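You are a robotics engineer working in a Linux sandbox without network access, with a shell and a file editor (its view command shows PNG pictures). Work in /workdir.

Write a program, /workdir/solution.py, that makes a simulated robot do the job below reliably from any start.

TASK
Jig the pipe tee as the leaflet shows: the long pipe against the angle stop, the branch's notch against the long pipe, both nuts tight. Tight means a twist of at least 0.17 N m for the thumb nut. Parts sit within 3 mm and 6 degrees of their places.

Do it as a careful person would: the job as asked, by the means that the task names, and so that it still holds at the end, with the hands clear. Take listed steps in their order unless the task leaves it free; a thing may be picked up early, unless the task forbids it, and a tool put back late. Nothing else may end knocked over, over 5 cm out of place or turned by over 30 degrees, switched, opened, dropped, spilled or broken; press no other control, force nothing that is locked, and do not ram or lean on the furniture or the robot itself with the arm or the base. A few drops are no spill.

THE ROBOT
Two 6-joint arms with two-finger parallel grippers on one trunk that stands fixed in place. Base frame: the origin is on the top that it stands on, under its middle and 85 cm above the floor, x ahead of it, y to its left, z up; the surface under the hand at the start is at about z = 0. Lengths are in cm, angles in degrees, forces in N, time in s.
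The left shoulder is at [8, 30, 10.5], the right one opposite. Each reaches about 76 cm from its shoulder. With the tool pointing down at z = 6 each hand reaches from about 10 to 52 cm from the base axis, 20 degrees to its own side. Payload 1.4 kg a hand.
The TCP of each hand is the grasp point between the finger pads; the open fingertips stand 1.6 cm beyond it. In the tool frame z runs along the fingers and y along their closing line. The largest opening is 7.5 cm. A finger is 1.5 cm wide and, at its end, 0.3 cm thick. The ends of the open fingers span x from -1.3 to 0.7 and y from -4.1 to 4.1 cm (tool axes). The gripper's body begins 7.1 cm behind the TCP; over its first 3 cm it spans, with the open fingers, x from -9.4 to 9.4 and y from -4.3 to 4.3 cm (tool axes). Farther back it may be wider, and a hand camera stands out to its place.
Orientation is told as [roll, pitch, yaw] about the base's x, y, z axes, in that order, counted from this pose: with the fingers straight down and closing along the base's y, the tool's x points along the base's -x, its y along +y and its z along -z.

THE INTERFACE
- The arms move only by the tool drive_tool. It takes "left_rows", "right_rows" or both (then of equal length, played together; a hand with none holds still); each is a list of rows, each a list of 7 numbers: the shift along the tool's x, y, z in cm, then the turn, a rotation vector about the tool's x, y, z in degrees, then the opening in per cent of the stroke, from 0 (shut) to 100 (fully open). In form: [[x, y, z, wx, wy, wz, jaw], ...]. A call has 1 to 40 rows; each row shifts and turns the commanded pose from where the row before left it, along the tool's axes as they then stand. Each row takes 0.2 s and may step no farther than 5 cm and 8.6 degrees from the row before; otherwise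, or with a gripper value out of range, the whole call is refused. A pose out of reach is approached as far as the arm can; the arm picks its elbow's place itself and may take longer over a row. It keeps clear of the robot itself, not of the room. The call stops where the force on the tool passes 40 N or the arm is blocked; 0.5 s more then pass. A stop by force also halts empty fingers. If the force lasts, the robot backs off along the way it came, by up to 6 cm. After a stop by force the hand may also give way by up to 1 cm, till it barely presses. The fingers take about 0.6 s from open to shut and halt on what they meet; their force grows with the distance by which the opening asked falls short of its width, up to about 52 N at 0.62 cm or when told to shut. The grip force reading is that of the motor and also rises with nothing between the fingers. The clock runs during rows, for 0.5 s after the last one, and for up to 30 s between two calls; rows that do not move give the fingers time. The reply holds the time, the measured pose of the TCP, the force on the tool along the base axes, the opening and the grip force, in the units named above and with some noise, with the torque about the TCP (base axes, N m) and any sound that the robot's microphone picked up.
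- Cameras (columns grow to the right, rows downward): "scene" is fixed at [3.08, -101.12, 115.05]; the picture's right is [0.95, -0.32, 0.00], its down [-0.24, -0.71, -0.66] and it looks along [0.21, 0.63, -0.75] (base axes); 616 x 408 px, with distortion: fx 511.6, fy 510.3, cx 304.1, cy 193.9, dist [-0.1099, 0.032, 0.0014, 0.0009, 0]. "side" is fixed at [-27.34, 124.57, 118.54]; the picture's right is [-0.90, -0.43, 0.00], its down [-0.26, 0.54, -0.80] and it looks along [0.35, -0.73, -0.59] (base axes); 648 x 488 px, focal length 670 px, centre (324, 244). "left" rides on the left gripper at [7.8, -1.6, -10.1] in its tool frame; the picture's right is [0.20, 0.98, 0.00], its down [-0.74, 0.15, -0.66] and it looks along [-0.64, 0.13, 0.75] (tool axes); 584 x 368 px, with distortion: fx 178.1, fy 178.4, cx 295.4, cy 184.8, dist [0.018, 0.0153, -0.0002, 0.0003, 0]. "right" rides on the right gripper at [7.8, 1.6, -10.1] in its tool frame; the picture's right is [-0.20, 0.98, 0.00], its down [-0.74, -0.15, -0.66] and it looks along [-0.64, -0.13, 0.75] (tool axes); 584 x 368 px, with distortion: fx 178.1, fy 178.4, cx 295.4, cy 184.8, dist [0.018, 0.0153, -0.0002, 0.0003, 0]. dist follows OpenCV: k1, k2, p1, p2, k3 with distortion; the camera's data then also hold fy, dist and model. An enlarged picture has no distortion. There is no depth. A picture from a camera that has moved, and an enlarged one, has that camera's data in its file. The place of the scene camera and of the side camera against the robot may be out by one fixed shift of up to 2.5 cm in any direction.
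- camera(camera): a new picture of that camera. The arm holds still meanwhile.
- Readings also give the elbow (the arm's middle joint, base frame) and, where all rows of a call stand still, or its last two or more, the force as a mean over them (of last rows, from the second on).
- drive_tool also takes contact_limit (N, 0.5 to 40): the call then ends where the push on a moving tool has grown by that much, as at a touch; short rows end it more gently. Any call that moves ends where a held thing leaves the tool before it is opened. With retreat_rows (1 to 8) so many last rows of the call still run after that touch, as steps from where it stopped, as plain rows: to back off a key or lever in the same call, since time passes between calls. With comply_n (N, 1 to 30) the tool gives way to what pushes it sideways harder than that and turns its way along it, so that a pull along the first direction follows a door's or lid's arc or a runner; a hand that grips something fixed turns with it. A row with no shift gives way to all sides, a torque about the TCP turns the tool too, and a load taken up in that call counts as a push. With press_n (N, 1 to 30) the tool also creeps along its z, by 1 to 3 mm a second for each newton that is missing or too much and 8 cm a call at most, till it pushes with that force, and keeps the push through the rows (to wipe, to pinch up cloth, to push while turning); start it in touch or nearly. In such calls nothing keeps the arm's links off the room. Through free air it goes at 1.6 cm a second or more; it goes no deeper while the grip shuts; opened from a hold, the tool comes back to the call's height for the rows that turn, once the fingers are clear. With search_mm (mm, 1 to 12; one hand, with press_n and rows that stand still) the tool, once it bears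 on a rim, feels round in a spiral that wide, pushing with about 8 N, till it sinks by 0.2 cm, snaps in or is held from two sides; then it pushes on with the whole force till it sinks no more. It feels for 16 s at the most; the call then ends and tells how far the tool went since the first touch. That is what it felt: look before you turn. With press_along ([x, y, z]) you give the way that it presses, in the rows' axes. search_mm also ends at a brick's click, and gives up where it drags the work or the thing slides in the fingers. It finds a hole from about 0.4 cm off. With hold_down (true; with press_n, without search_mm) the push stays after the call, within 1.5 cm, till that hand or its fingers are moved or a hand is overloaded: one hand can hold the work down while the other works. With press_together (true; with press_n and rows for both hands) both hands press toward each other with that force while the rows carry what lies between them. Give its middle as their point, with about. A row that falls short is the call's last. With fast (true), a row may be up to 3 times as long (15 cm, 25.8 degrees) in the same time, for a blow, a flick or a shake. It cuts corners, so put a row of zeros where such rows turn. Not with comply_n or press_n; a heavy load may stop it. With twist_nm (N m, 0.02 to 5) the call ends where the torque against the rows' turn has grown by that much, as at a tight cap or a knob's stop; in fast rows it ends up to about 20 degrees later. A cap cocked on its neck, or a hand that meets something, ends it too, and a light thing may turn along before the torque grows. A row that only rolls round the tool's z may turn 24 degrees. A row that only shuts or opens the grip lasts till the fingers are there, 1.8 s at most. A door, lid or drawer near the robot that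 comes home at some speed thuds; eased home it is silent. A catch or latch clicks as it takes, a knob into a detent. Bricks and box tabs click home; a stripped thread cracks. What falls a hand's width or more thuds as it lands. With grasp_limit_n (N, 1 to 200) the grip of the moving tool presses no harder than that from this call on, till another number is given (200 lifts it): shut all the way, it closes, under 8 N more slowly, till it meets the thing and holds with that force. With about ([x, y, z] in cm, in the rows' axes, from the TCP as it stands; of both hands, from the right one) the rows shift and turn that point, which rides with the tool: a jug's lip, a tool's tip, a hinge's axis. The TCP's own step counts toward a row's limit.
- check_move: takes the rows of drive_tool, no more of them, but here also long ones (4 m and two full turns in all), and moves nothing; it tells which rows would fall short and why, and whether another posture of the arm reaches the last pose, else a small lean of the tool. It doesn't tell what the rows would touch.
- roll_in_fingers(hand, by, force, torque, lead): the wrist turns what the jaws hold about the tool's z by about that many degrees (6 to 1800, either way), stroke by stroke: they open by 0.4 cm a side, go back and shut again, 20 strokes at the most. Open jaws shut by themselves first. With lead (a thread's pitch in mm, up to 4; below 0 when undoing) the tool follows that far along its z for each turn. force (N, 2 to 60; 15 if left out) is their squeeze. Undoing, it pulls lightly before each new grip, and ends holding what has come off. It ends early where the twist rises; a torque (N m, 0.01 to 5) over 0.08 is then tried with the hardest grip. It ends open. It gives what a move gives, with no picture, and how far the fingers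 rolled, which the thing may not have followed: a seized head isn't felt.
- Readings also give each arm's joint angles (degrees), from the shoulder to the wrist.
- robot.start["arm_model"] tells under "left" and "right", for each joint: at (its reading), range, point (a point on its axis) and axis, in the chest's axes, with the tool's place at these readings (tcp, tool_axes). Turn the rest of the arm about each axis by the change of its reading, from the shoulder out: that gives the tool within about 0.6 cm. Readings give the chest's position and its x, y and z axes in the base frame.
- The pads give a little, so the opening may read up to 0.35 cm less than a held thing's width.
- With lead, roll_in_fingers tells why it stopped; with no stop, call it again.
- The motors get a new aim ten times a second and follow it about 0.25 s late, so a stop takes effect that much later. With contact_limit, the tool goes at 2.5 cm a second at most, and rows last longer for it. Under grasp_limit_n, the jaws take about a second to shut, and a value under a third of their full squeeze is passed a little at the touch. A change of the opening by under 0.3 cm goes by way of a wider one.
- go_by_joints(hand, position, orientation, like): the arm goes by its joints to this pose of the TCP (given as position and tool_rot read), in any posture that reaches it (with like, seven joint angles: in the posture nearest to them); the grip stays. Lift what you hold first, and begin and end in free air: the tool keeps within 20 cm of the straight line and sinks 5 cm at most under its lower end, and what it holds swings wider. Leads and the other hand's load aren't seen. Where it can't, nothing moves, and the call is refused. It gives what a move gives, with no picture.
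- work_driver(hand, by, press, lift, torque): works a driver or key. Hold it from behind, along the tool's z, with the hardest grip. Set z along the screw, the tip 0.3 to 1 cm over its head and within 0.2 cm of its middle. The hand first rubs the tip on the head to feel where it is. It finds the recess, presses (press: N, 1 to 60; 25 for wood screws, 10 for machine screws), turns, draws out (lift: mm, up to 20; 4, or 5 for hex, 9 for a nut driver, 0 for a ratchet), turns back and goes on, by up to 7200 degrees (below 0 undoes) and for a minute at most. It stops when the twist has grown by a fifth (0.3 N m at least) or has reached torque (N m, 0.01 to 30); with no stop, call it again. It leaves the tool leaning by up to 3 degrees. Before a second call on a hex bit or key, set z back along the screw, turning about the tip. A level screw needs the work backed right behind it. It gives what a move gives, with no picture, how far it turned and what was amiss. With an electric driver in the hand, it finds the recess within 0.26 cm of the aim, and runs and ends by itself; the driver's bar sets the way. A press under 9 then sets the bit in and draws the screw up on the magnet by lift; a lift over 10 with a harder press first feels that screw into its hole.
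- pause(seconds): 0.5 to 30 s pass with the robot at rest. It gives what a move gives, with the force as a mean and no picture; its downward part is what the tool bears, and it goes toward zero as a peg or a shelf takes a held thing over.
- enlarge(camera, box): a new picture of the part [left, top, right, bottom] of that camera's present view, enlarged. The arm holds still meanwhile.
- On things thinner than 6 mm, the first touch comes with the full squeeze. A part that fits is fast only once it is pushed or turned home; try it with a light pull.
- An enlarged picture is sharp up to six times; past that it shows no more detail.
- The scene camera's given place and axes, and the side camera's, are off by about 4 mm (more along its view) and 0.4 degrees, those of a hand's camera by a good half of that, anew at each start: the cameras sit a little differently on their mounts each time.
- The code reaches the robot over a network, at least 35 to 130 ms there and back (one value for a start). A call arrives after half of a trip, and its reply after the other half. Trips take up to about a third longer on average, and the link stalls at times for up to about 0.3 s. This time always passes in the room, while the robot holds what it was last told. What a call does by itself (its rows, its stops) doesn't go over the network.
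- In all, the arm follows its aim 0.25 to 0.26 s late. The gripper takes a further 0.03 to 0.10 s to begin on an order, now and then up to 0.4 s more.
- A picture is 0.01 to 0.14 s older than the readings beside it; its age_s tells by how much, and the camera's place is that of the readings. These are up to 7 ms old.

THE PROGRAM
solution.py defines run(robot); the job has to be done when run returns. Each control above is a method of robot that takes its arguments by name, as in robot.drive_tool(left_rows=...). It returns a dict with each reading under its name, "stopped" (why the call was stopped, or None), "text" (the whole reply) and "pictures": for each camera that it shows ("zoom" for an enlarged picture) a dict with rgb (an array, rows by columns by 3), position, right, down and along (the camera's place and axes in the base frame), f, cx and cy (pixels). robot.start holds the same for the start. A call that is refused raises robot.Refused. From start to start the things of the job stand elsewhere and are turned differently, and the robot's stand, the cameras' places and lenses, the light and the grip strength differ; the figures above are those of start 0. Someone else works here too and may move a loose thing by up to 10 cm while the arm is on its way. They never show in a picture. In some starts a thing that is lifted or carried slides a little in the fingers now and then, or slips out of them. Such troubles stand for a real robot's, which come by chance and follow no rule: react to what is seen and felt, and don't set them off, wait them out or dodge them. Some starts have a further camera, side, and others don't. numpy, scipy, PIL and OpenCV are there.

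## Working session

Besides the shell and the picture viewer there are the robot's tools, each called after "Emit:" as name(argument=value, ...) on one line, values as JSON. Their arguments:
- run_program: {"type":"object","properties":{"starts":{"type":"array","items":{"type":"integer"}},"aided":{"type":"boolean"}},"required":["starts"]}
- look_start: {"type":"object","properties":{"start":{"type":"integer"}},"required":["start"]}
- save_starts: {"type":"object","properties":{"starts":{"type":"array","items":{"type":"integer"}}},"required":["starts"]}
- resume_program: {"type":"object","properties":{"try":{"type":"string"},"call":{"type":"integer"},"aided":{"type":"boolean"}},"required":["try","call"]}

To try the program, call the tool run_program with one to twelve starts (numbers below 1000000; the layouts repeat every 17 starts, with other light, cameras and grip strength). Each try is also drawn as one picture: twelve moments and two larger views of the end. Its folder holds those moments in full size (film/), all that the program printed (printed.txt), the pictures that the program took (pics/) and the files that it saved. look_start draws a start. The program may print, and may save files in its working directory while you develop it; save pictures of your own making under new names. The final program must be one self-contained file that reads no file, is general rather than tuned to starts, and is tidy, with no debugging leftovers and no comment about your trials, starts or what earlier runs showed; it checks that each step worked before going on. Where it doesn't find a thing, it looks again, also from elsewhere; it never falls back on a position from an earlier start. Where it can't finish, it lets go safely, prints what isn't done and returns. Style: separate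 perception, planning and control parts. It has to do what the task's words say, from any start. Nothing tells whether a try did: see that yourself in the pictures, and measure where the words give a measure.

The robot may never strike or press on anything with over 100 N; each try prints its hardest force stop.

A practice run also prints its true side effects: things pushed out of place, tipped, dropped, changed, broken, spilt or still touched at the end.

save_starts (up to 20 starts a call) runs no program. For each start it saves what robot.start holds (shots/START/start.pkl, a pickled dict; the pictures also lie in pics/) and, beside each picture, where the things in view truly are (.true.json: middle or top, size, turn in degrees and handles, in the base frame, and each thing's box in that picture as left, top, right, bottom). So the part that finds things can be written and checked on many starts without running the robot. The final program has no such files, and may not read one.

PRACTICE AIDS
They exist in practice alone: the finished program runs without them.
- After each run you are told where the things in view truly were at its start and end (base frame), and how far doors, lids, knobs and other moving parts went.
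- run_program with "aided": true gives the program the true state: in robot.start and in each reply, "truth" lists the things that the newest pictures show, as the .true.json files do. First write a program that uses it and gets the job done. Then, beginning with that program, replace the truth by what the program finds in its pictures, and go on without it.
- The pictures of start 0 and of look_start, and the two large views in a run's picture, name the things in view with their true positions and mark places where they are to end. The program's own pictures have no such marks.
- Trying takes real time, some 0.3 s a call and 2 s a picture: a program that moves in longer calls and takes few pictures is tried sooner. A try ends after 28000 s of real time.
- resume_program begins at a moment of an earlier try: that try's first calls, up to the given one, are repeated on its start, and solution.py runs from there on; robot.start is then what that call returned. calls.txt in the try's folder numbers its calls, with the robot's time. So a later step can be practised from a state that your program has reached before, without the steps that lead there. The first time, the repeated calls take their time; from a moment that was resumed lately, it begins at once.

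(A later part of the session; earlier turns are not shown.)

View /workdir/dev/sc0.png

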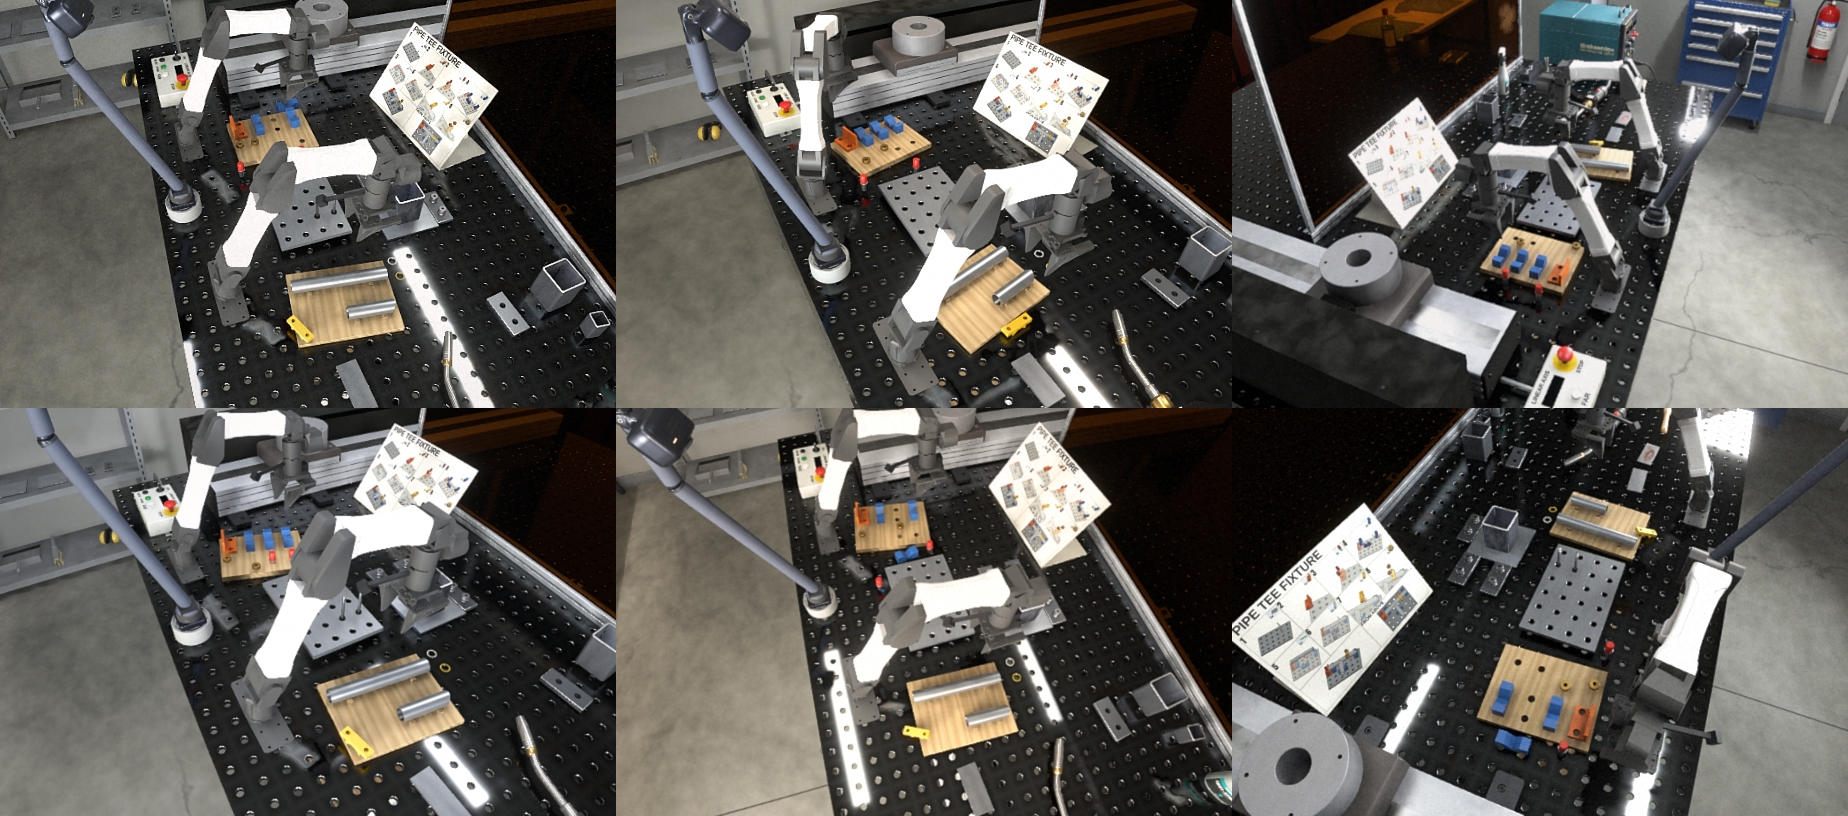

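View /workdir/dev/sc1.png

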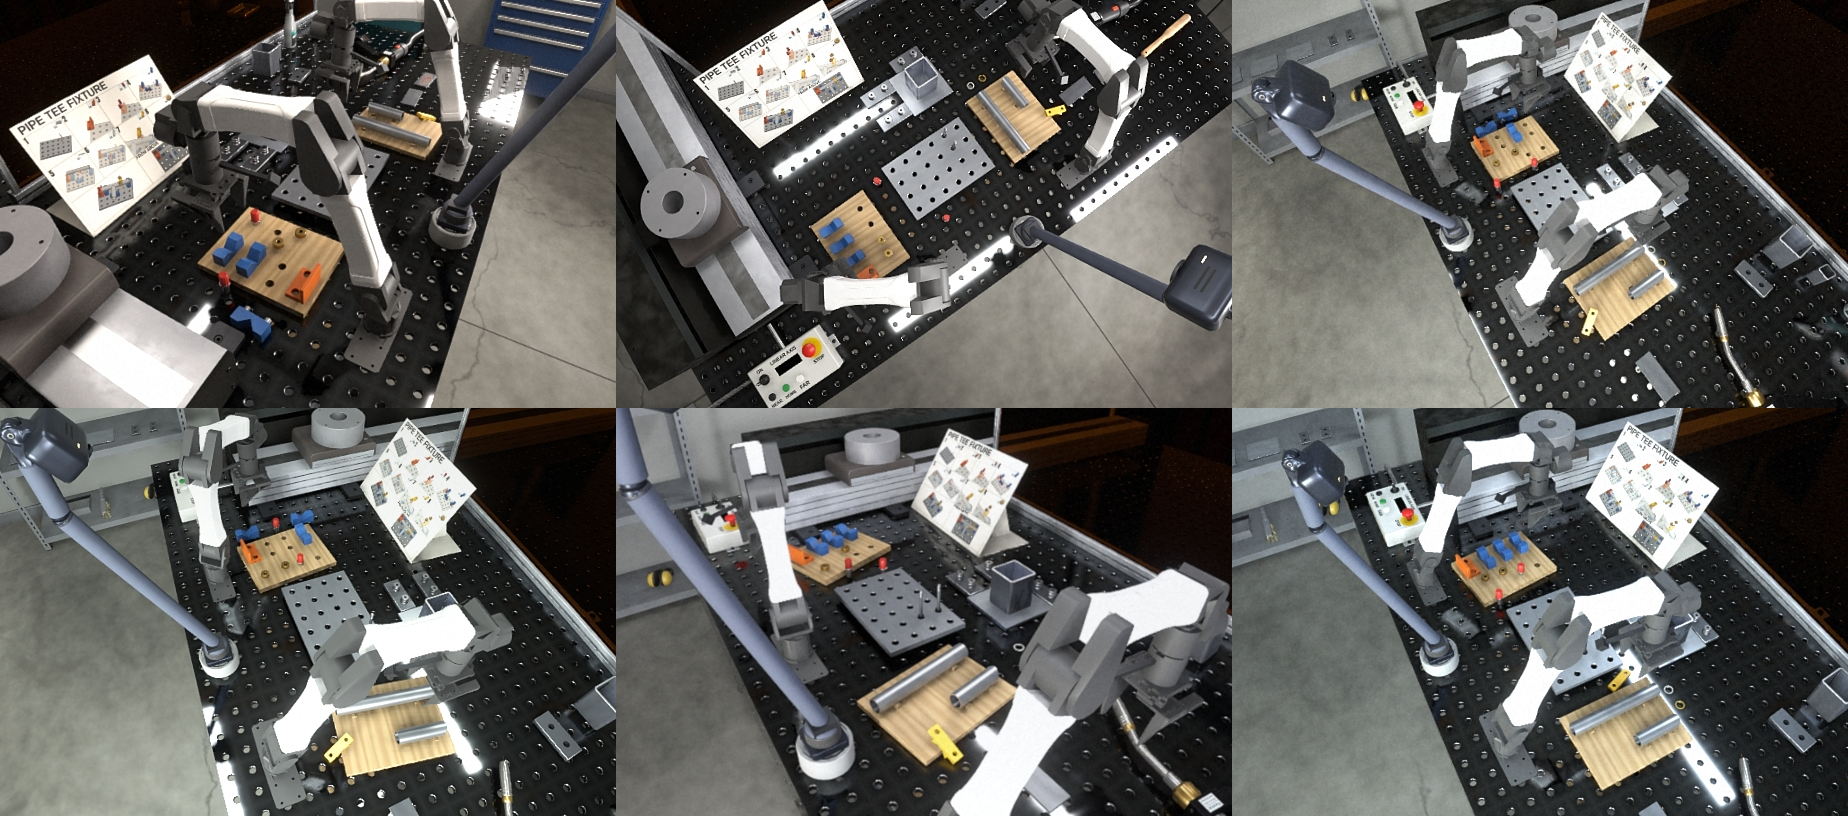

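View /workdir/dev/sc2.png

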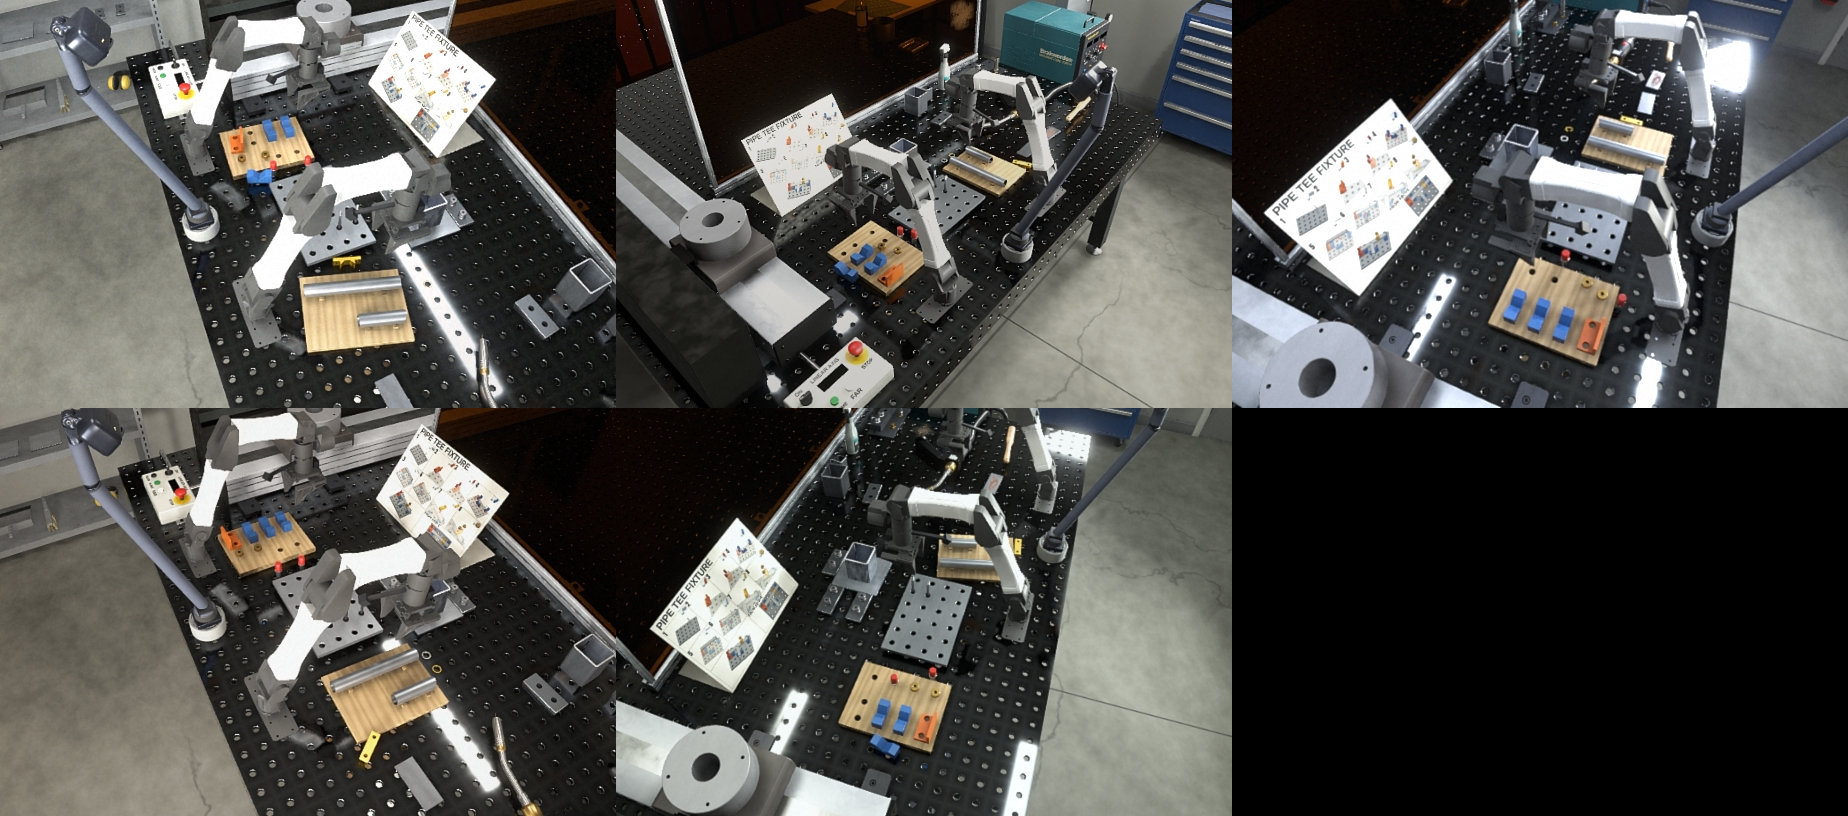

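```bash
cd /workdir; cat > dev/summ2.py <<'E'
import json,glob,pickle
for s in range(17):
    th={}
    for c in ('scene','side','left','right'):
        for o in json.load(open(f'shots/{s}/pics/000_{c}.true.json'))['things']:
            key=(o['name'],str(o.get('centre',o.get('top'))))
            th[key]=o
    st=pickle.load(open(f'shots/{s}/start.pkl','rb'))
    print('start',s, 'L',st['left_position'],st['left_tool_rot'],'R',st['right_position'],st['right_tool_rot'], 'sh',st['arm_model']['left']['point'][1],st['arm_model']['right']['point'][1],st['chest position'])
    d={}
    for k,o in sorted(th.items()):
        if o['name'] in('steel base plate','hollow metal block'): continue
        c=o.get('centre')
        if c is None or 'yaw' not in o: d.setdefault(o['name'],[]).append(str({a:b for a,b in o.items() if a not in('name','box')})); continue
        d.setdefault(o['name'],[]).append(f"({c[0]},{c[1]},{c[2]}|{o['yaw']:.0f}"+(f" t{o['tilt']}" if o['tilt'] not in (0,90) else '')+")")
    print('    '+'; '.join(k.split()[0]+k.split()[-1][:2]+' '+''.join(v) for k,v in d.items()))
E
python3 dev/summ2.py
```

```text
start 0 L [39.86, 29.73, 12.86] [-0.3, -0.2, 0.3] R [39.88, -29.79, 13.09] [0.2, -0.3, -0.3] sh [8.0, 29.99, 0.0] [8.0, -29.99, 0.0] [-0.01, -0.0, 10.49]
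    anglest (22.6,26.0,4.4|-90); bridgecl (19.9,-47.8,2.6|-66); fixturepl (32.5,-9.0,5.3|-90); lockingpi (19.1,8.2,2.8|-180)(38.7,9.2,2.8|-23); longpi (33.4,-38.0,3.3|-98); notchedpi (37.9,-48.2,3.3|-98); pipebo (32.7,-43.0,1.2|-98); thumbnu (21.3,18.8,2.9|-147)(26.1,18.5,2.9|-171); toolingbo (32.5,21.5,1.1|-90); veebl (29.0,26.0,3.0|-90)(41.0,26.0,3.0|-90)(41.5,33.7,2.1|-176)
start 1 L [21.62, 62.39, 13.59] [3.7, -3.9, -1.3] R [39.94, -29.77, 13.11] [0.3, -0.3, 0.5] sh [7.04, 31.71, -0.01] [8.0, -29.99, 0.01] [-0.01, 0.01, 10.5]
    anglest (21.8,45.2,4.4|104); axisbu {'centre': [3.5, 76.2, 6.0], 'handles': [[3.5, 76.2, 6.4]], 'moves': 'slides', 'axis': [0.0, 0.0, -1.0], 'now': -0.0, 'shut_open': [0.0, 0.4]}; bridgecl (31.4,-36.1,1.0|8); emergencykn {'centre': [9.0, 68.4, 8.2], 'handles': [[9.0, 68.4, 8.6]], 'moves': 'slides', 'axis': [0.0, 0.0, -1.0], 'now': 0.0, 'shut_open': [0.0, 0.7]}; gasno (51.3,-47.8,2.7|-30); lockingpi (19.3,24.2,2.8|-166)(36.4,24.0,2.8|154); longpi (28.2,-19.9,3.3|-78); notchedpi (36.0,-28.0,3.3|-78); pipebo (29.3,-24.9,1.2|-78); thumbnu (23.9,33.4,2.9|-79)(31.6,36.9,2.9|-150); toolingbo (32.1,41.1,1.1|-79); veebl (27.8,44.9,3.0|-79)(33.7,46.0,3.0|-79)(39.6,47.2,3.0|-79)
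start 2 L [39.97, 29.73, 11.45] [-0.3, -0.5, 0.2] R [39.81, -29.78, 13.08] [0.2, -0.1, -0.4] sh [8.0, 29.99, 0.0] [8.0, -29.99, 0.0] [-0.01, 0.02, 10.49]
    anglest (21.2,34.3,4.4|-90); bridgecl (32.3,-41.5,1.8|-39 t25); gasno (51.3,-52.8,2.7|-30); lockingpi (24.0,42.8,2.8|177)(35.3,40.7,2.8|10); longpi (27.2,-25.0,3.3|-80); notchedpi (34.6,-33.4,3.3|-80); pipebo (28.1,-30.0,1.2|-80); steelst (28.0,-54.0,0.3|-87); thumbnu (20.2,21.1,2.9|-73)(36.9,25.7,2.9|166); toolingbo (31.1,29.7,1.1|-90); veebl (27.6,34.3,3.0|-90)(33.6,34.2,3.0|-90)(39.6,34.2,3.0|-90)
start 3 L [39.87, 29.7, 13.17] [-0.3, -0.2, 0.3] R [39.87, -29.76, 13.09] [0.3, -0.3, -0.3] sh [8.0, 29.99, 0.0] [8.0, -29.99, 0.0] [0.0, 0.01, 10.52]
    anglest (20.6,28.0,4.4|-107); bridgecl (19.3,-47.7,2.6|-77); fixturepl (32.5,-9.0,5.3|-90); lockingpi (29.5,14.4,3.2|-107)(35.2,12.7,3.2|-107); longpi (32.0,-37.3,3.3|-97); notchedpi (36.7,-47.4,3.3|-97); pipebo (31.4,-42.3,1.2|-97); thumbnu (17.5,21.4,2.9|20)(23.9,13.9,2.9|66); toolingbo (28.8,20.9,1.1|-107); veebl (26.8,26.2,3.0|-107)(32.5,24.5,3.0|-107)(38.3,22.7,3.0|-107)
start 4 L [39.79, 29.75, 13.18] [-0.2, -0.1, 0.3] R [39.83, -29.78, 13.11] [0.3, -0.2, -0.3] sh [8.0, 29.99, 0.0] [8.0, -29.99, 0.0] [-0.01, 0.01, 10.49]
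    anglest (20.2,30.7,4.4|-99); bridgecl (18.0,-46.8,1.8|-32 t25); fixturepl (32.5,-9.0,5.3|-90); lockingpi (19.3,0.6,2.8|-29)(39.2,10.3,2.8|-164); longpi (31.7,-38.3,3.3|-93); notchedpi (37.1,-48.1,3.3|-93); pipebo (31.4,-43.4,1.2|-93); thumbnu (18.2,22.4,2.9|135)(32.1,22.0,2.9|156); toolingbo (29.2,24.7,1.1|-99); veebl (26.5,29.7,3.0|-99)(30.9,9.6,2.1|8)(38.3,27.8,3.0|-99)
start 5 L [6.97, 57.06, 13.18] [0.2, 0.3, 0.3] R [39.92, -29.77, 13.12] [0.4, -0.3, 0.0] sh [6.4, 31.96, 0.0] [8.0, -29.99, 0.0] [0.0, 0.0, 10.51]
    anglest (19.9,54.4,4.4|-86); bridgecl (19.9,-9.1,1.8|-144 t25); emergencykn {'centre': [9.0, 83.4, 8.2], 'handles': [[9.0, 83.4, 8.6]], 'moves': 'slides', 'axis': [0.0, 0.0, -1.0], 'now': 0.0, 'shut_open': [0.0, 0.7]}; gasno (51.3,-32.8,2.7|-30); lockingpi (19.3,34.2,2.8|65)(21.8,61.1,2.8|-178); longpi (33.8,-3.1,3.3|-93); notchedpi (39.3,-12.9,3.3|-93); pipebo (33.6,-8.2,1.2|-93); steelst (27.5,-50.0,0.3|-95)(28.0,-34.0,0.3|-87); thumbnu (19.9,44.5,2.9|-169)(26.1,47.2,2.9|73); veebl (26.3,54.9,3.0|-86)(32.4,63.8,2.1|4)(38.3,55.7,3.0|-86)
start 6 L [39.65, 29.71, 13.66] [-0.3, 0.3, 0.2] R [39.79, -29.78, 12.97] [0.2, 0.5, -0.3] sh [8.0, 29.99, 0.0] [8.0, -29.99, 0.0] [-0.01, 0.01, 10.51]
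    anglest (22.6,31.0,4.4|-90); bridgecl (19.4,-45.2,1.8|-124 t25); fixturepl (32.5,-4.0,5.3|-90); lockingpi (36.8,38.2,2.8|179)(41.0,20.5,3.2|-90); longpi (26.2,-30.3,3.3|-94); notchedpi (31.5,-40.1,3.3|-94); pipebo (25.9,-35.3,1.2|-94); thumbnu (29.8,19.0,2.9|23)(32.6,24.0,2.9|69); toolingbo (32.5,26.5,1.1|-90); veebl (27.5,42.3,1.4|176)(35.0,31.0,3.0|-90)(41.0,31.0,3.0|-90)
start 7 L [15.88, 53.96, 13.33] [0.5, 0.3, 0.3] R [39.76, -29.71, 12.99] [0.3, 0.4, -0.2] sh [7.03, 31.71, 0.0] [8.0, -29.99, 0.0] [0.0, -0.0, 10.5]
    anglest (17.2,48.9,4.4|-89); bridgecl (26.3,-32.5,1.3|75 t8); emergencykn {'centre': [9.0, 73.4, 8.2], 'handles': [[9.0, 73.4, 8.6]], 'moves': 'slides', 'axis': [0.0, 0.0, -1.0], 'now': 0.0, 'shut_open': [0.0, 0.7]}; gasno (51.3,-42.8,2.7|-30); lockingpi (18.0,18.4,2.8|-57)(39.7,29.4,2.8|61); longpi (32.8,-15.0,3.3|-89); notchedpi (39.0,-24.3,3.3|-89); pipebo (33.0,-20.1,1.2|-89); steelst (28.0,-44.0,0.3|-87); thumbnu (19.3,39.0,2.9|-172)(23.8,38.5,2.9|-89); toolingbo (27.2,44.6,1.1|-89); veebl (23.6,49.0,3.0|-89)(29.6,49.1,3.0|-89)(35.6,49.3,3.0|-89)
start 8 L [39.88, 29.74, 13.41] [-0.3, -0.1, 0.2] R [39.76, -29.73, 13.21] [0.3, 0.0, -0.3] sh [8.0, 29.99, 0.0] [8.0, -29.99, 0.0] [-0.01, -0.0, 10.49]
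    anglest (22.6,26.0,4.4|-90); bridgecl (20.7,-42.8,1.8|36 t25); fixturepl (32.5,-9.0,5.3|-90); lockingpi (19.3,9.3,2.8|-154)(34.3,10.2,2.8|8); longpi (34.0,-33.7,3.3|-88); notchedpi (40.2,-43.0,3.3|-88); pipebo (34.2,-38.8,1.2|-88); thumbnu (23.1,17.4,2.9|-139)(31.0,18.1,2.9|-158); toolingbo (32.5,21.5,1.1|-90); veebl (27.2,33.6,2.1|-177)(35.0,26.0,3.0|-90)(37.7,36.4,1.4|172)
start 9 L [19.76, 52.17, 12.15] [0.3, 0.4, 0.2] R [39.82, -29.79, 13.09] [0.3, -0.2, -0.3] sh [7.28, 31.54, 0.0] [8.0, -29.99, 0.0] [0.02, 0.0, 10.49]
    anglest (18.1,33.2,4.4|-84); axisbu {'centre': [3.5, 71.2, 6.0], 'handles': [[3.5, 71.2, 6.4]], 'moves': 'slides', 'axis': [0.0, 0.0, -1.0], 'now': -0.0, 'shut_open': [0.0, 0.4]}; bridgecl (20.2,-32.5,1.8|19 t25); emergencykn {'centre': [9.0, 63.4, 8.2], 'handles': [[9.0, 63.4, 8.6]], 'moves': 'slides', 'axis': [0.0, 0.0, -1.0], 'now': 0.0, 'shut_open': [0.0, 0.7]}; gasno (51.3,-52.8,2.7|-30); lockingpi (29.6,43.0,2.8|-62)(31.4,24.1,3.2|-154); longpi (34.7,-26.3,3.3|-100); notchedpi (38.9,-36.6,3.3|-100); pipebo (33.9,-31.3,1.2|-100); thumbnu (19.6,22.8,2.9|-84)(26.6,24.2,2.9|50); toolingbo (28.4,29.7,1.1|-84); veebl (19.3,42.7,2.1|-180)(36.4,35.0,3.0|-84)(39.3,43.9,2.1|-2)
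start 10 L [8.6, 64.2, 12.71] [0.4, 0.4, 0.2] R [39.92, -29.79, 13.11] [0.3, -0.3, -0.2] sh [6.41, 31.96, 0.0] [8.0, -29.99, 0.0] [-0.01, -0.01, 10.51]
    anglest (21.4,67.4,4.4|-72); bridgecl (18.6,-10.0,1.8|101 t25); gasno (51.3,-22.8,2.7|-30); lockingpi (30.6,54.0,2.8|118)(38.7,48.8,2.8|-178); longpi (23.9,5.8,3.3|-79); notchedpi (31.5,-2.4,3.3|-79); steelst (27.5,-40.0,0.3|-95)(28.0,-24.0,0.3|-87); thumbnu (25.0,57.5,2.9|-72)(34.4,64.2,2.9|-43); torchtr {'centre': [43.9, -53.5, 5.3], 'handles': [[43.9, -53.5, 5.7]], 'moves': 'slides', 'axis': [0.0, 0.0, -1.0], 'now': -0.0, 'shut_open': [0.0, 0.3]}; veebl (27.5,69.3,3.0|-72)(33.2,71.2,3.0|-72)(38.9,73.0,3.0|-72); weldingto (54.9,-43.3,2.7|-30)
start 11 L [39.9, 29.75, 13.17] [-0.2, -0.3, 0.3] R [39.79, -29.73, 13.12] [0.3, 0.0, -0.2] sh [8.0, 29.99, 0.0] [8.0, -29.99, 0.0] [0.02, -0.0, 10.5]
    anglest (19.0,26.4,4.4|-82); bridgecl (39.4,-27.4,1.0|21); fixturepl (32.5,-9.0,5.3|-90); lockingpi (22.7,11.5,2.8|23)(32.8,17.9,3.2|-82); longpi (33.3,-34.7,3.3|-89); notchedpi (39.3,-44.2,3.3|-89); pipebo (33.4,-39.8,1.2|-89); thumbnu (22.0,20.2,2.9|87)(27.8,20.2,2.9|-34); toolingbo (29.4,23.4,1.1|-82); veebl (25.3,27.4,3.0|-82)(31.3,28.2,3.0|-82)(37.2,29.1,3.0|-82)
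start 12 L [39.94, 29.77, 11.58] [-0.3, -0.3, 0.2] R [39.94, -29.74, 13.1] [0.3, -0.4, -0.1] sh [8.0, 29.99, 0.0] [8.0, -29.99, 0.0] [0.01, 0.0, 10.5]
    anglest (18.6,25.9,4.4|77); bridgecl (32.8,-26.5,1.1|-17); fixturepl (32.5,-9.0,5.3|-90); lockingpi (25.8,11.3,2.8|76)(36.3,9.5,2.8|-87); longpi (30.3,-34.7,3.3|-106); notchedpi (33.4,-45.4,3.3|-106); pipebo (28.9,-39.6,1.2|-106); thumbnu (18.0,18.7,2.9|89)(25.3,17.5,2.9|13); toolingbo (27.2,22.6,1.1|-94); veebl (20.9,10.1,2.1|158)(30.0,26.9,3.0|-94)(36.0,26.5,3.0|-94)
start 13 L [39.6, 29.75, 13.3] [-0.3, 0.3, 0.3] R [39.69, -29.75, 13.16] [0.2, 0.2, -0.5] sh [8.0, 29.99, 0.0] [8.0, -29.99, 0.0] [0.0, 0.01, 10.5]
    anglest (22.6,36.0,4.4|-90); bridgecl (23.8,-41.6,1.0|-160); gasno (51.3,-52.8,2.7|-30); lockingpi (28.3,18.5,2.8|-94)(32.7,20.5,2.8|154); longpi (33.0,-24.0,3.3|-89); notchedpi (39.2,-33.3,3.3|-89); pipebo (33.2,-29.0,1.2|-89); steelst (28.0,-54.0,0.3|-87); thumbnu (28.0,26.9,2.9|115)(33.2,28.9,2.9|-127); toolingbo (32.5,31.5,1.1|-90); veebl (29.0,36.0,3.0|-90)(34.2,43.6,2.1|4)(35.0,36.0,3.0|-90)
start 14 L [39.78, 29.72, 13.2] [-0.2, 0.0, 0.2] R [39.86, -29.75, 13.13] [0.2, -0.2, -0.2] sh [8.0, 29.99, 0.0] [8.0, -29.99, 0.0] [-0.0, 0.01, 10.49]
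    anglest (22.6,41.0,4.4|-90); bridgecl (30.9,-35.2,1.0|180); fixturepl (32.5,6.0,5.3|-90); gasno (51.3,-47.8,2.7|-30); lockingpi (18.4,30.6,2.8|-57)(34.6,24.2,2.8|-68); longpi (29.2,-19.0,3.3|-90); notchedpi (35.1,-28.5,3.3|-90); pipebo (29.2,-24.1,1.2|-90); steelst (28.0,-49.0,0.3|-87); thumbnu (23.0,30.5,2.9|-90)(27.3,28.9,2.9|-41); toolingbo (32.5,36.5,1.1|-90); veebl (29.0,41.0,3.0|-90)(35.0,41.0,3.0|-90)(41.0,41.0,3.0|-90)
start 15 L [39.86, 29.75, 13.05] [-0.2, -0.2, 0.3] R [40.0, -29.77, 13.05] [0.3, -0.5, -0.2] sh [8.0, 29.99, 0.0] [8.0, -29.99, 0.0] [0.0, -0.02, 10.51]
    anglest (17.9,28.4,4.4|-89); bridgecl (22.1,-51.7,1.3|-143 t7); fixturepl (32.5,-9.0,5.3|-90); lockingpi (26.1,9.7,2.8|14)(33.5,9.0,2.8|-164); longpi (33.6,-34.7,3.3|-91); notchedpi (39.3,-44.3,3.3|-91); pipebo (33.5,-39.8,1.2|-91); thumbnu (17.9,21.5,2.9|57)(24.0,21.1,2.9|-118); toolingbo (27.8,24.1,1.1|-89); veebl (24.3,28.5,3.0|-89)(30.3,28.6,3.0|-89)(36.3,28.7,3.0|-89)
start 16 L [39.86, 29.73, 13.16] [-0.3, -0.2, 0.2] R [39.9, -29.77, 13.11] [0.2, -0.3, -0.3] sh [8.0, 29.99, 0.0] [8.0, -29.99, 0.0] [-0.01, -0.01, 10.5]
    anglest (22.6,76.0,4.4|-90); bridgecl (11.6,2.6,1.0|98); fixturepl (32.5,41.0,5.3|-90); lockingpi (25.4,60.1,2.8|84)(35.0,65.5,3.2|-90); longpi (23.3,16.3,3.3|-76); notchedpi (31.2,8.4,3.3|-76); steelst (27.5,-30.0,0.3|-95); thumbnu (23.0,65.5,2.9|-90)(29.0,65.5,2.9|-90); torchtr {'centre': [43.9, -43.5, 5.3], 'handles': [[43.9, -43.5, 5.7]], 'moves': 'slides', 'axis': [0.0, 0.0, -1.0], 'now': -0.0, 'shut_open': [0.0, 0.3]}; veebl (29.0,76.0,3.0|-90)(31.1,83.9,2.1|168)(35.0,76.0,3.0|-90); weldingto (54.9,-33.3,2.7|-30)
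```

```bash
cd /workdir; cat > solution.py <<'E'
import numpy as np, cv2
def proj(c,p):
    d=np.array(p,float)-c['position']
    x=d@c['right']/(d@c['along']); y=d@c['down']/(d@c['along'])
    k=c.get('dist',[0]*5); r2=x*x+y*y; g=1+k[0]*r2+k[1]*r2*r2
    return c['cx']+c['f']*x*g, c['cy']+c.get('fy',c['f'])*y*g
def run(robot):
    P=robot.start['pictures']
    def z(cam,box,name):
        r=robot.enlarge(camera=cam,box=[int(b) for b in box])
        p=r['pictures']['zoom']; print(name,{k:(v if k!='rgb' else v.shape) for k,v in p.items()}, r['time_s'])
    z('scene',[75,0,250,150],'leaf')
    z('scene',[85,40,175,100],'leaf')
    z('scene',[145,10,235,70],'leaf')
    z('scene',[105,80,195,140],'leaf')
    z('scene',[165,50,255,110],'leaf')
    z('scene',[260,110,390,225],'plate')
    z('scene',[190,170,320,285],'tool')
    z('scene',[340,60,470,170],'pipe')
    print(r if 0 else '')
E
```

```text
(no output)
```

Emit:
run_program(starts=[7])

```text
start 7: the program crashed; ended at 0 s after 1 calls; force stops 0; side effects: none; picture: runs/002_start7/film.png
truly, at the start (base frame, cm): vee block middle [35.6, 49.3, 3.0], turned -89.0 degrees; vee block middle [29.6, 49.1, 3.0], turned -89.0 degrees; vee block middle [23.6, 49.0, 3.0], turned -89.0 degrees; angle stop middle [17.2, 48.9, 4.4], turned -89.0 degrees; locking pin middle [39.7, 29.4, 2.8], turned 61.0 degrees; locking pin middle [18.0, 18.4, 2.8], turned -57.0 degrees; long pipe middle [32.8, -15.0, 3.3], turned -89.0 degrees; notched branch pipe middle [39.0, -24.3, 3.3], turned -89.0 degrees; bridge clamp middle [26.3, -32.5, 1.3], turned 75.0 degrees; thumb nut middle [23.8, 38.5, 2.9], turned -89.0 degrees; thumb nut middle [19.3, 39.0, 2.9], turned -172.0 degrees; pipe board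 middle [33.0, -20.1, 1.2], turned -89.0 degrees; tooling board middle [27.2, 44.6, 1.1], turned -89.0 degrees; gas nozzle middle [51.3, -42.8, 2.7], turned -30.0 degrees; emergency stop knob middle [9.0, 73.4, 8.2], slid to 0.0 (shut 0.0, open 0.7); steel test strip middle [28.0, -44.0, 0.3], turned -87.0 degrees
truly, at the end (base frame, cm): vee block middle [35.6, 49.3, 3.0], turned -89.0 degrees; vee block middle [29.6, 49.1, 3.0], turned -89.0 degrees; vee block middle [23.6, 49.0, 3.0], turned -89.0 degrees; angle stop middle [17.2, 48.9, 4.4], turned -89.0 degrees; locking pin middle [39.7, 29.4, 2.8], turned 61.0 degrees; locking pin middle [18.0, 18.4, 2.8], turned -57.0 degrees; long pipe middle [32.8, -15.0, 3.3], turned -89.0 degrees; notched branch pipe middle [39.0, -24.3, 3.3], turned -89.0 degrees; bridge clamp middle [26.3, -32.5, 1.3], turned 75.0 degrees; thumb nut middle [23.8, 38.5, 2.9], turned -89.0 degrees; thumb nut middle [19.3, 39.0, 2.9], turned -172.0 degrees; pipe board middle [33.0, -20.1, 1.2], turned -89.0 degrees; tooling board middle [27.2, 44.6, 1.1], turned -89.0 degrees; gas nozzle middle [51.3, -42.8, 2.7], turned -30.0 degrees; emergency stop knob middle [9.0, 73.4, 8.2], slid to 0.0 (shut 0.0, open 0.7); steel test strip middle [28.0, -44.0, 0.3], turned -87.0 degrees
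truly, parts that move: emergency stop knob slides from 0 (shut) to 7 (open) mm: 0 at the start, 0 to 0 on the way, 0 at the end
Traceback (most recent call last):
  File "solution.py", line 12, in run
    z('scene',[75,0,250,150],'leaf')
    ~^^^^^^^^^^^^^^^^^^^^^^^^^^^^^^^
  File "solution.py", line 11, in z
    p=r['pictures']['zoom']; print(name,{k:(v if k!='rgb' else v.shape) for k,v in p.items()}, r['time_s'])
                                                                                               ~^^^^^^^^^^
KeyError: 'time_s'
```

Emit:
run_program(starts=[7])

```text
start 7: the program ran to its end; ended at 1 s after 8 calls; force stops 0; side effects: none; picture: runs/003_start7/film.png
truly, at the start (base frame, cm): vee block middle [35.6, 49.3, 3.0], turned -89.0 degrees; vee block middle [29.6, 49.1, 3.0], turned -89.0 degrees; vee block middle [23.6, 49.0, 3.0], turned -89.0 degrees; angle stop middle [17.2, 48.9, 4.4], turned -89.0 degrees; locking pin middle [39.7, 29.4, 2.8], turned 61.0 degrees; locking pin middle [18.0, 18.4, 2.8], turned -57.0 degrees; long pipe middle [32.8, -15.0, 3.3], turned -89.0 degrees; notched branch pipe middle [39.0, -24.3, 3.3], turned -89.0 degrees; bridge clamp middle [26.3, -32.5, 1.3], turned 75.0 degrees; thumb nut middle [23.8, 38.5, 2.9], turned -89.0 degrees; thumb nut middle [19.3, 39.0, 2.9], turned -172.0 degrees; pipe board middle [33.0, -20.1, 1.2], turned -89.0 degrees; tooling board middle [27.2, 44.6, 1.1], turned -89.0 degrees; gas nozzle middle [51.3, -42.8, 2.7], turned -30.0 degrees; emergency stop knob middle [9.0, 73.4, 8.2], slid to 0.0 (shut 0.0, open 0.7); steel test strip middle [28.0, -44.0, 0.3], turned -87.0 degrees
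truly, at the end (base frame, cm): vee block middle [35.6, 49.3, 3.0], turned -89.0 degrees; vee block middle [29.6, 49.1, 3.0], turned -89.0 degrees; vee block middle [23.6, 49.0, 3.0], turned -89.0 degrees; angle stop middle [17.2, 48.9, 4.4], turned -89.0 degrees; locking pin middle [39.7, 29.4, 2.8], turned 61.0 degrees; locking pin middle [18.0, 18.4, 2.8], turned -57.0 degrees; long pipe middle [32.8, -15.0, 3.3], turned -89.0 degrees; notched branch pipe middle [39.0, -24.3, 3.3], turned -89.0 degrees; bridge clamp middle [26.3, -32.5, 1.3], turned 75.0 degrees; thumb nut middle [23.8, 38.5, 2.9], turned -89.0 degrees; thumb nut middle [19.3, 39.0, 2.9], turned -172.0 degrees; pipe board middle [33.0, -20.1, 1.2], turned -89.0 degrees; tooling board middle [27.2, 44.6, 1.1], turned -89.0 degrees; gas nozzle middle [51.3, -42.8, 2.7], turned -30.0 degrees; emergency stop knob middle [9.0, 73.4, 8.2], slid to 0.0 (shut 0.0, open 0.7); steel test strip middle [28.0, -44.0, 0.3], turned -87.0 degrees
truly, parts that move: emergency stop knob slides from 0 (shut) to 7 (open) mm: 0 at the start, 0 to 0 on the way, 0 at the end
e_s': 0.099, 'rgb': (411, 616, 3)} ['stopped', 'text', '6.05 times; it has an f, cx and cy of its own', 'pictures'] 6.05 times; it has an f, cx and cy of its own
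leaf {'position': array([ 15.24,  29.99, 114.28]), 'right': array([-0.5712, -0.8208,  0.    ]), 'down': array([-0.8122,  0.5651, -0.145 ]), 'along': array([ 0.119 , -0.0828, -0.9894]), 'f': 2171.0, 'cx': 1029.4, 'cy': 1177.6, 'age_s': 0.089, 'rgb': (411, 616, 3)} ['stopped', 'text', '6.06 times; it has an f, cx and cy of its own', 'pictures'] 6.06 times; it has an f, cx and cy of its own
leaf {'position': array([ 15.24,  29.99, 114.28]), 'right': array([-0.5712, -0.8208,  0.    ]), 'down': array([-0.8122,  0.5651, -0.145 ]), 'along': array([ 0.119 , -0.0828, -0.9894]), 'f': 2252.8, 'cx': 1311.5, 'cy': 754.2, 'age_s': 0.078, 'rgb': (411, 616, 3)} ['stopped', 'text', '6.29 times; it has an f, cx and cy of its own', 'pictures'] 6.29 times; it has an f, cx and cy of its own
leaf {'position': array([ 15.24,  29.99, 114.28]), 'right': array([-0.5712, -0.8208,  0.    ]), 'down': array([-0.8122,  0.5651, -0.145 ]), 'along': array([ 0.119 , -0.0828, -0.9894]), 'f': 2273.2, 'cx': 923.0, 'cy': 949.6, 'age_s': 0.102, 'rgb': (411, 616, 3)} ['stopped', 'text', '6.34 times; it has an f, cx and cy of its own', 'pictures'] 6.34 times; it has an f, cx and cy of its own
plate {'position': array([ 15.24,  29.99, 114.28]), 'right': array([-0.5712, -0.8208,  0.    ]), 'down': array([-0.8122,  0.5651, -0.145 ]), 'along': array([ 0.119 , -0.0828, -0.9894]), 'f': 1262.6, 'cx': 233.1, 'cy': 300.3, 'age_s': 0.091, 'rgb': (411, 616, 3)} ['stopped', 'text', '3.52 times; it has an f, cx and cy of its own', 'pictures'] 3.52 times; it has an f, cx and cy of its own
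tool {'position': array([ 15.24,  29.99, 114.28]), 'right': array([-0.5712, -0.8208,  0.    ]), 'down': array([-0.8122,  0.5651, -0.145 ]), 'along': array([ 0.119 , -0.0828, -0.9894]), 'f': 1255.7, 'cx': 483.6, 'cy': 85.0, 'age_s': 0.081, 'rgb': (411, 616, 3)} ['stopped', 'text', '3.50 times; it has an f, cx and cy of its own', 'pictures'] 3.50 times; it has an f, cx and cy of its own
pipe {'position': array([ 15.24,  29.99, 114.28]), 'right': array([-0.5712, -0.8208,  0.    ]), 'down': array([-0.8122,  0.5651, -0.145 ]), 'along': array([ 0.119 , -0.0828, -0.9894]), 'f': 1271.7, 'cx': -61.5, 'cy': 495.7, 'age_s': 0.104, 'rgb': (411, 616, 3)} ['stopped', 'text', '3.55 times; it has an f, cx and cy of its own', 'pictures'] 3.55 times; it has an f, cx and cy of its own
```

```bash
cd /workdir; ls runs/003_start7/pics; cat > dev/mont.py <<'E'
import sys,cv2,numpy as np
# mont.py out cols scale files...
out,cols,sc=sys.argv[1],int(sys.argv[2]),float(sys.argv[3])
ims=[cv2.imread(f) for f in sys.argv[4:]]
H=max(i.shape[0] for i in ims);W=max(i.shape[1] for i in ims)
t=[]
for i,f in zip(ims,sys.argv[4:]):
    c=np.zeros((H,W,3),np.uint8);c[:i.shape[0],:i.shape[1]]=i
    c=cv2.resize(c,None,fx=sc,fy=sc,interpolation=cv2.INTER_CUBIC if sc>1 else cv2.INTER_AREA)
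    cv2.putText(c,f.split('/')[-1][:-4],(3,12),0,0.4,(0,255,0),1)
    t.append(c)
while len(t)%cols:t.append(t[0]*0)
cv2.imwrite(out,np.vstack([np.hstack(t[i:i+cols]) for i in range(0,len(t),cols)]))
E
python3 dev/mont.py dev/a.png 2 1.5 runs/003_start7/pics/00[1-4]_zoom.png;python3 dev/mont.py dev/b.png 2 1.5 runs/003_start7/pics/00[5-8]_zoom.png
```

```text
000_left.json
000_left.png
000_right.json
000_right.png
000_scene.json
000_scene.png
000_side.json
000_side.png
001_zoom.json
001_zoom.png
002_zoom.json
002_zoom.png
003_zoom.json
003_zoom.png
004_zoom.json
004_zoom.png
005_zoom.json
005_zoom.png
006_zoom.json
006_zoom.png
007_zoom.json
007_zoom.png
008_zoom.json
008_zoom.png
```

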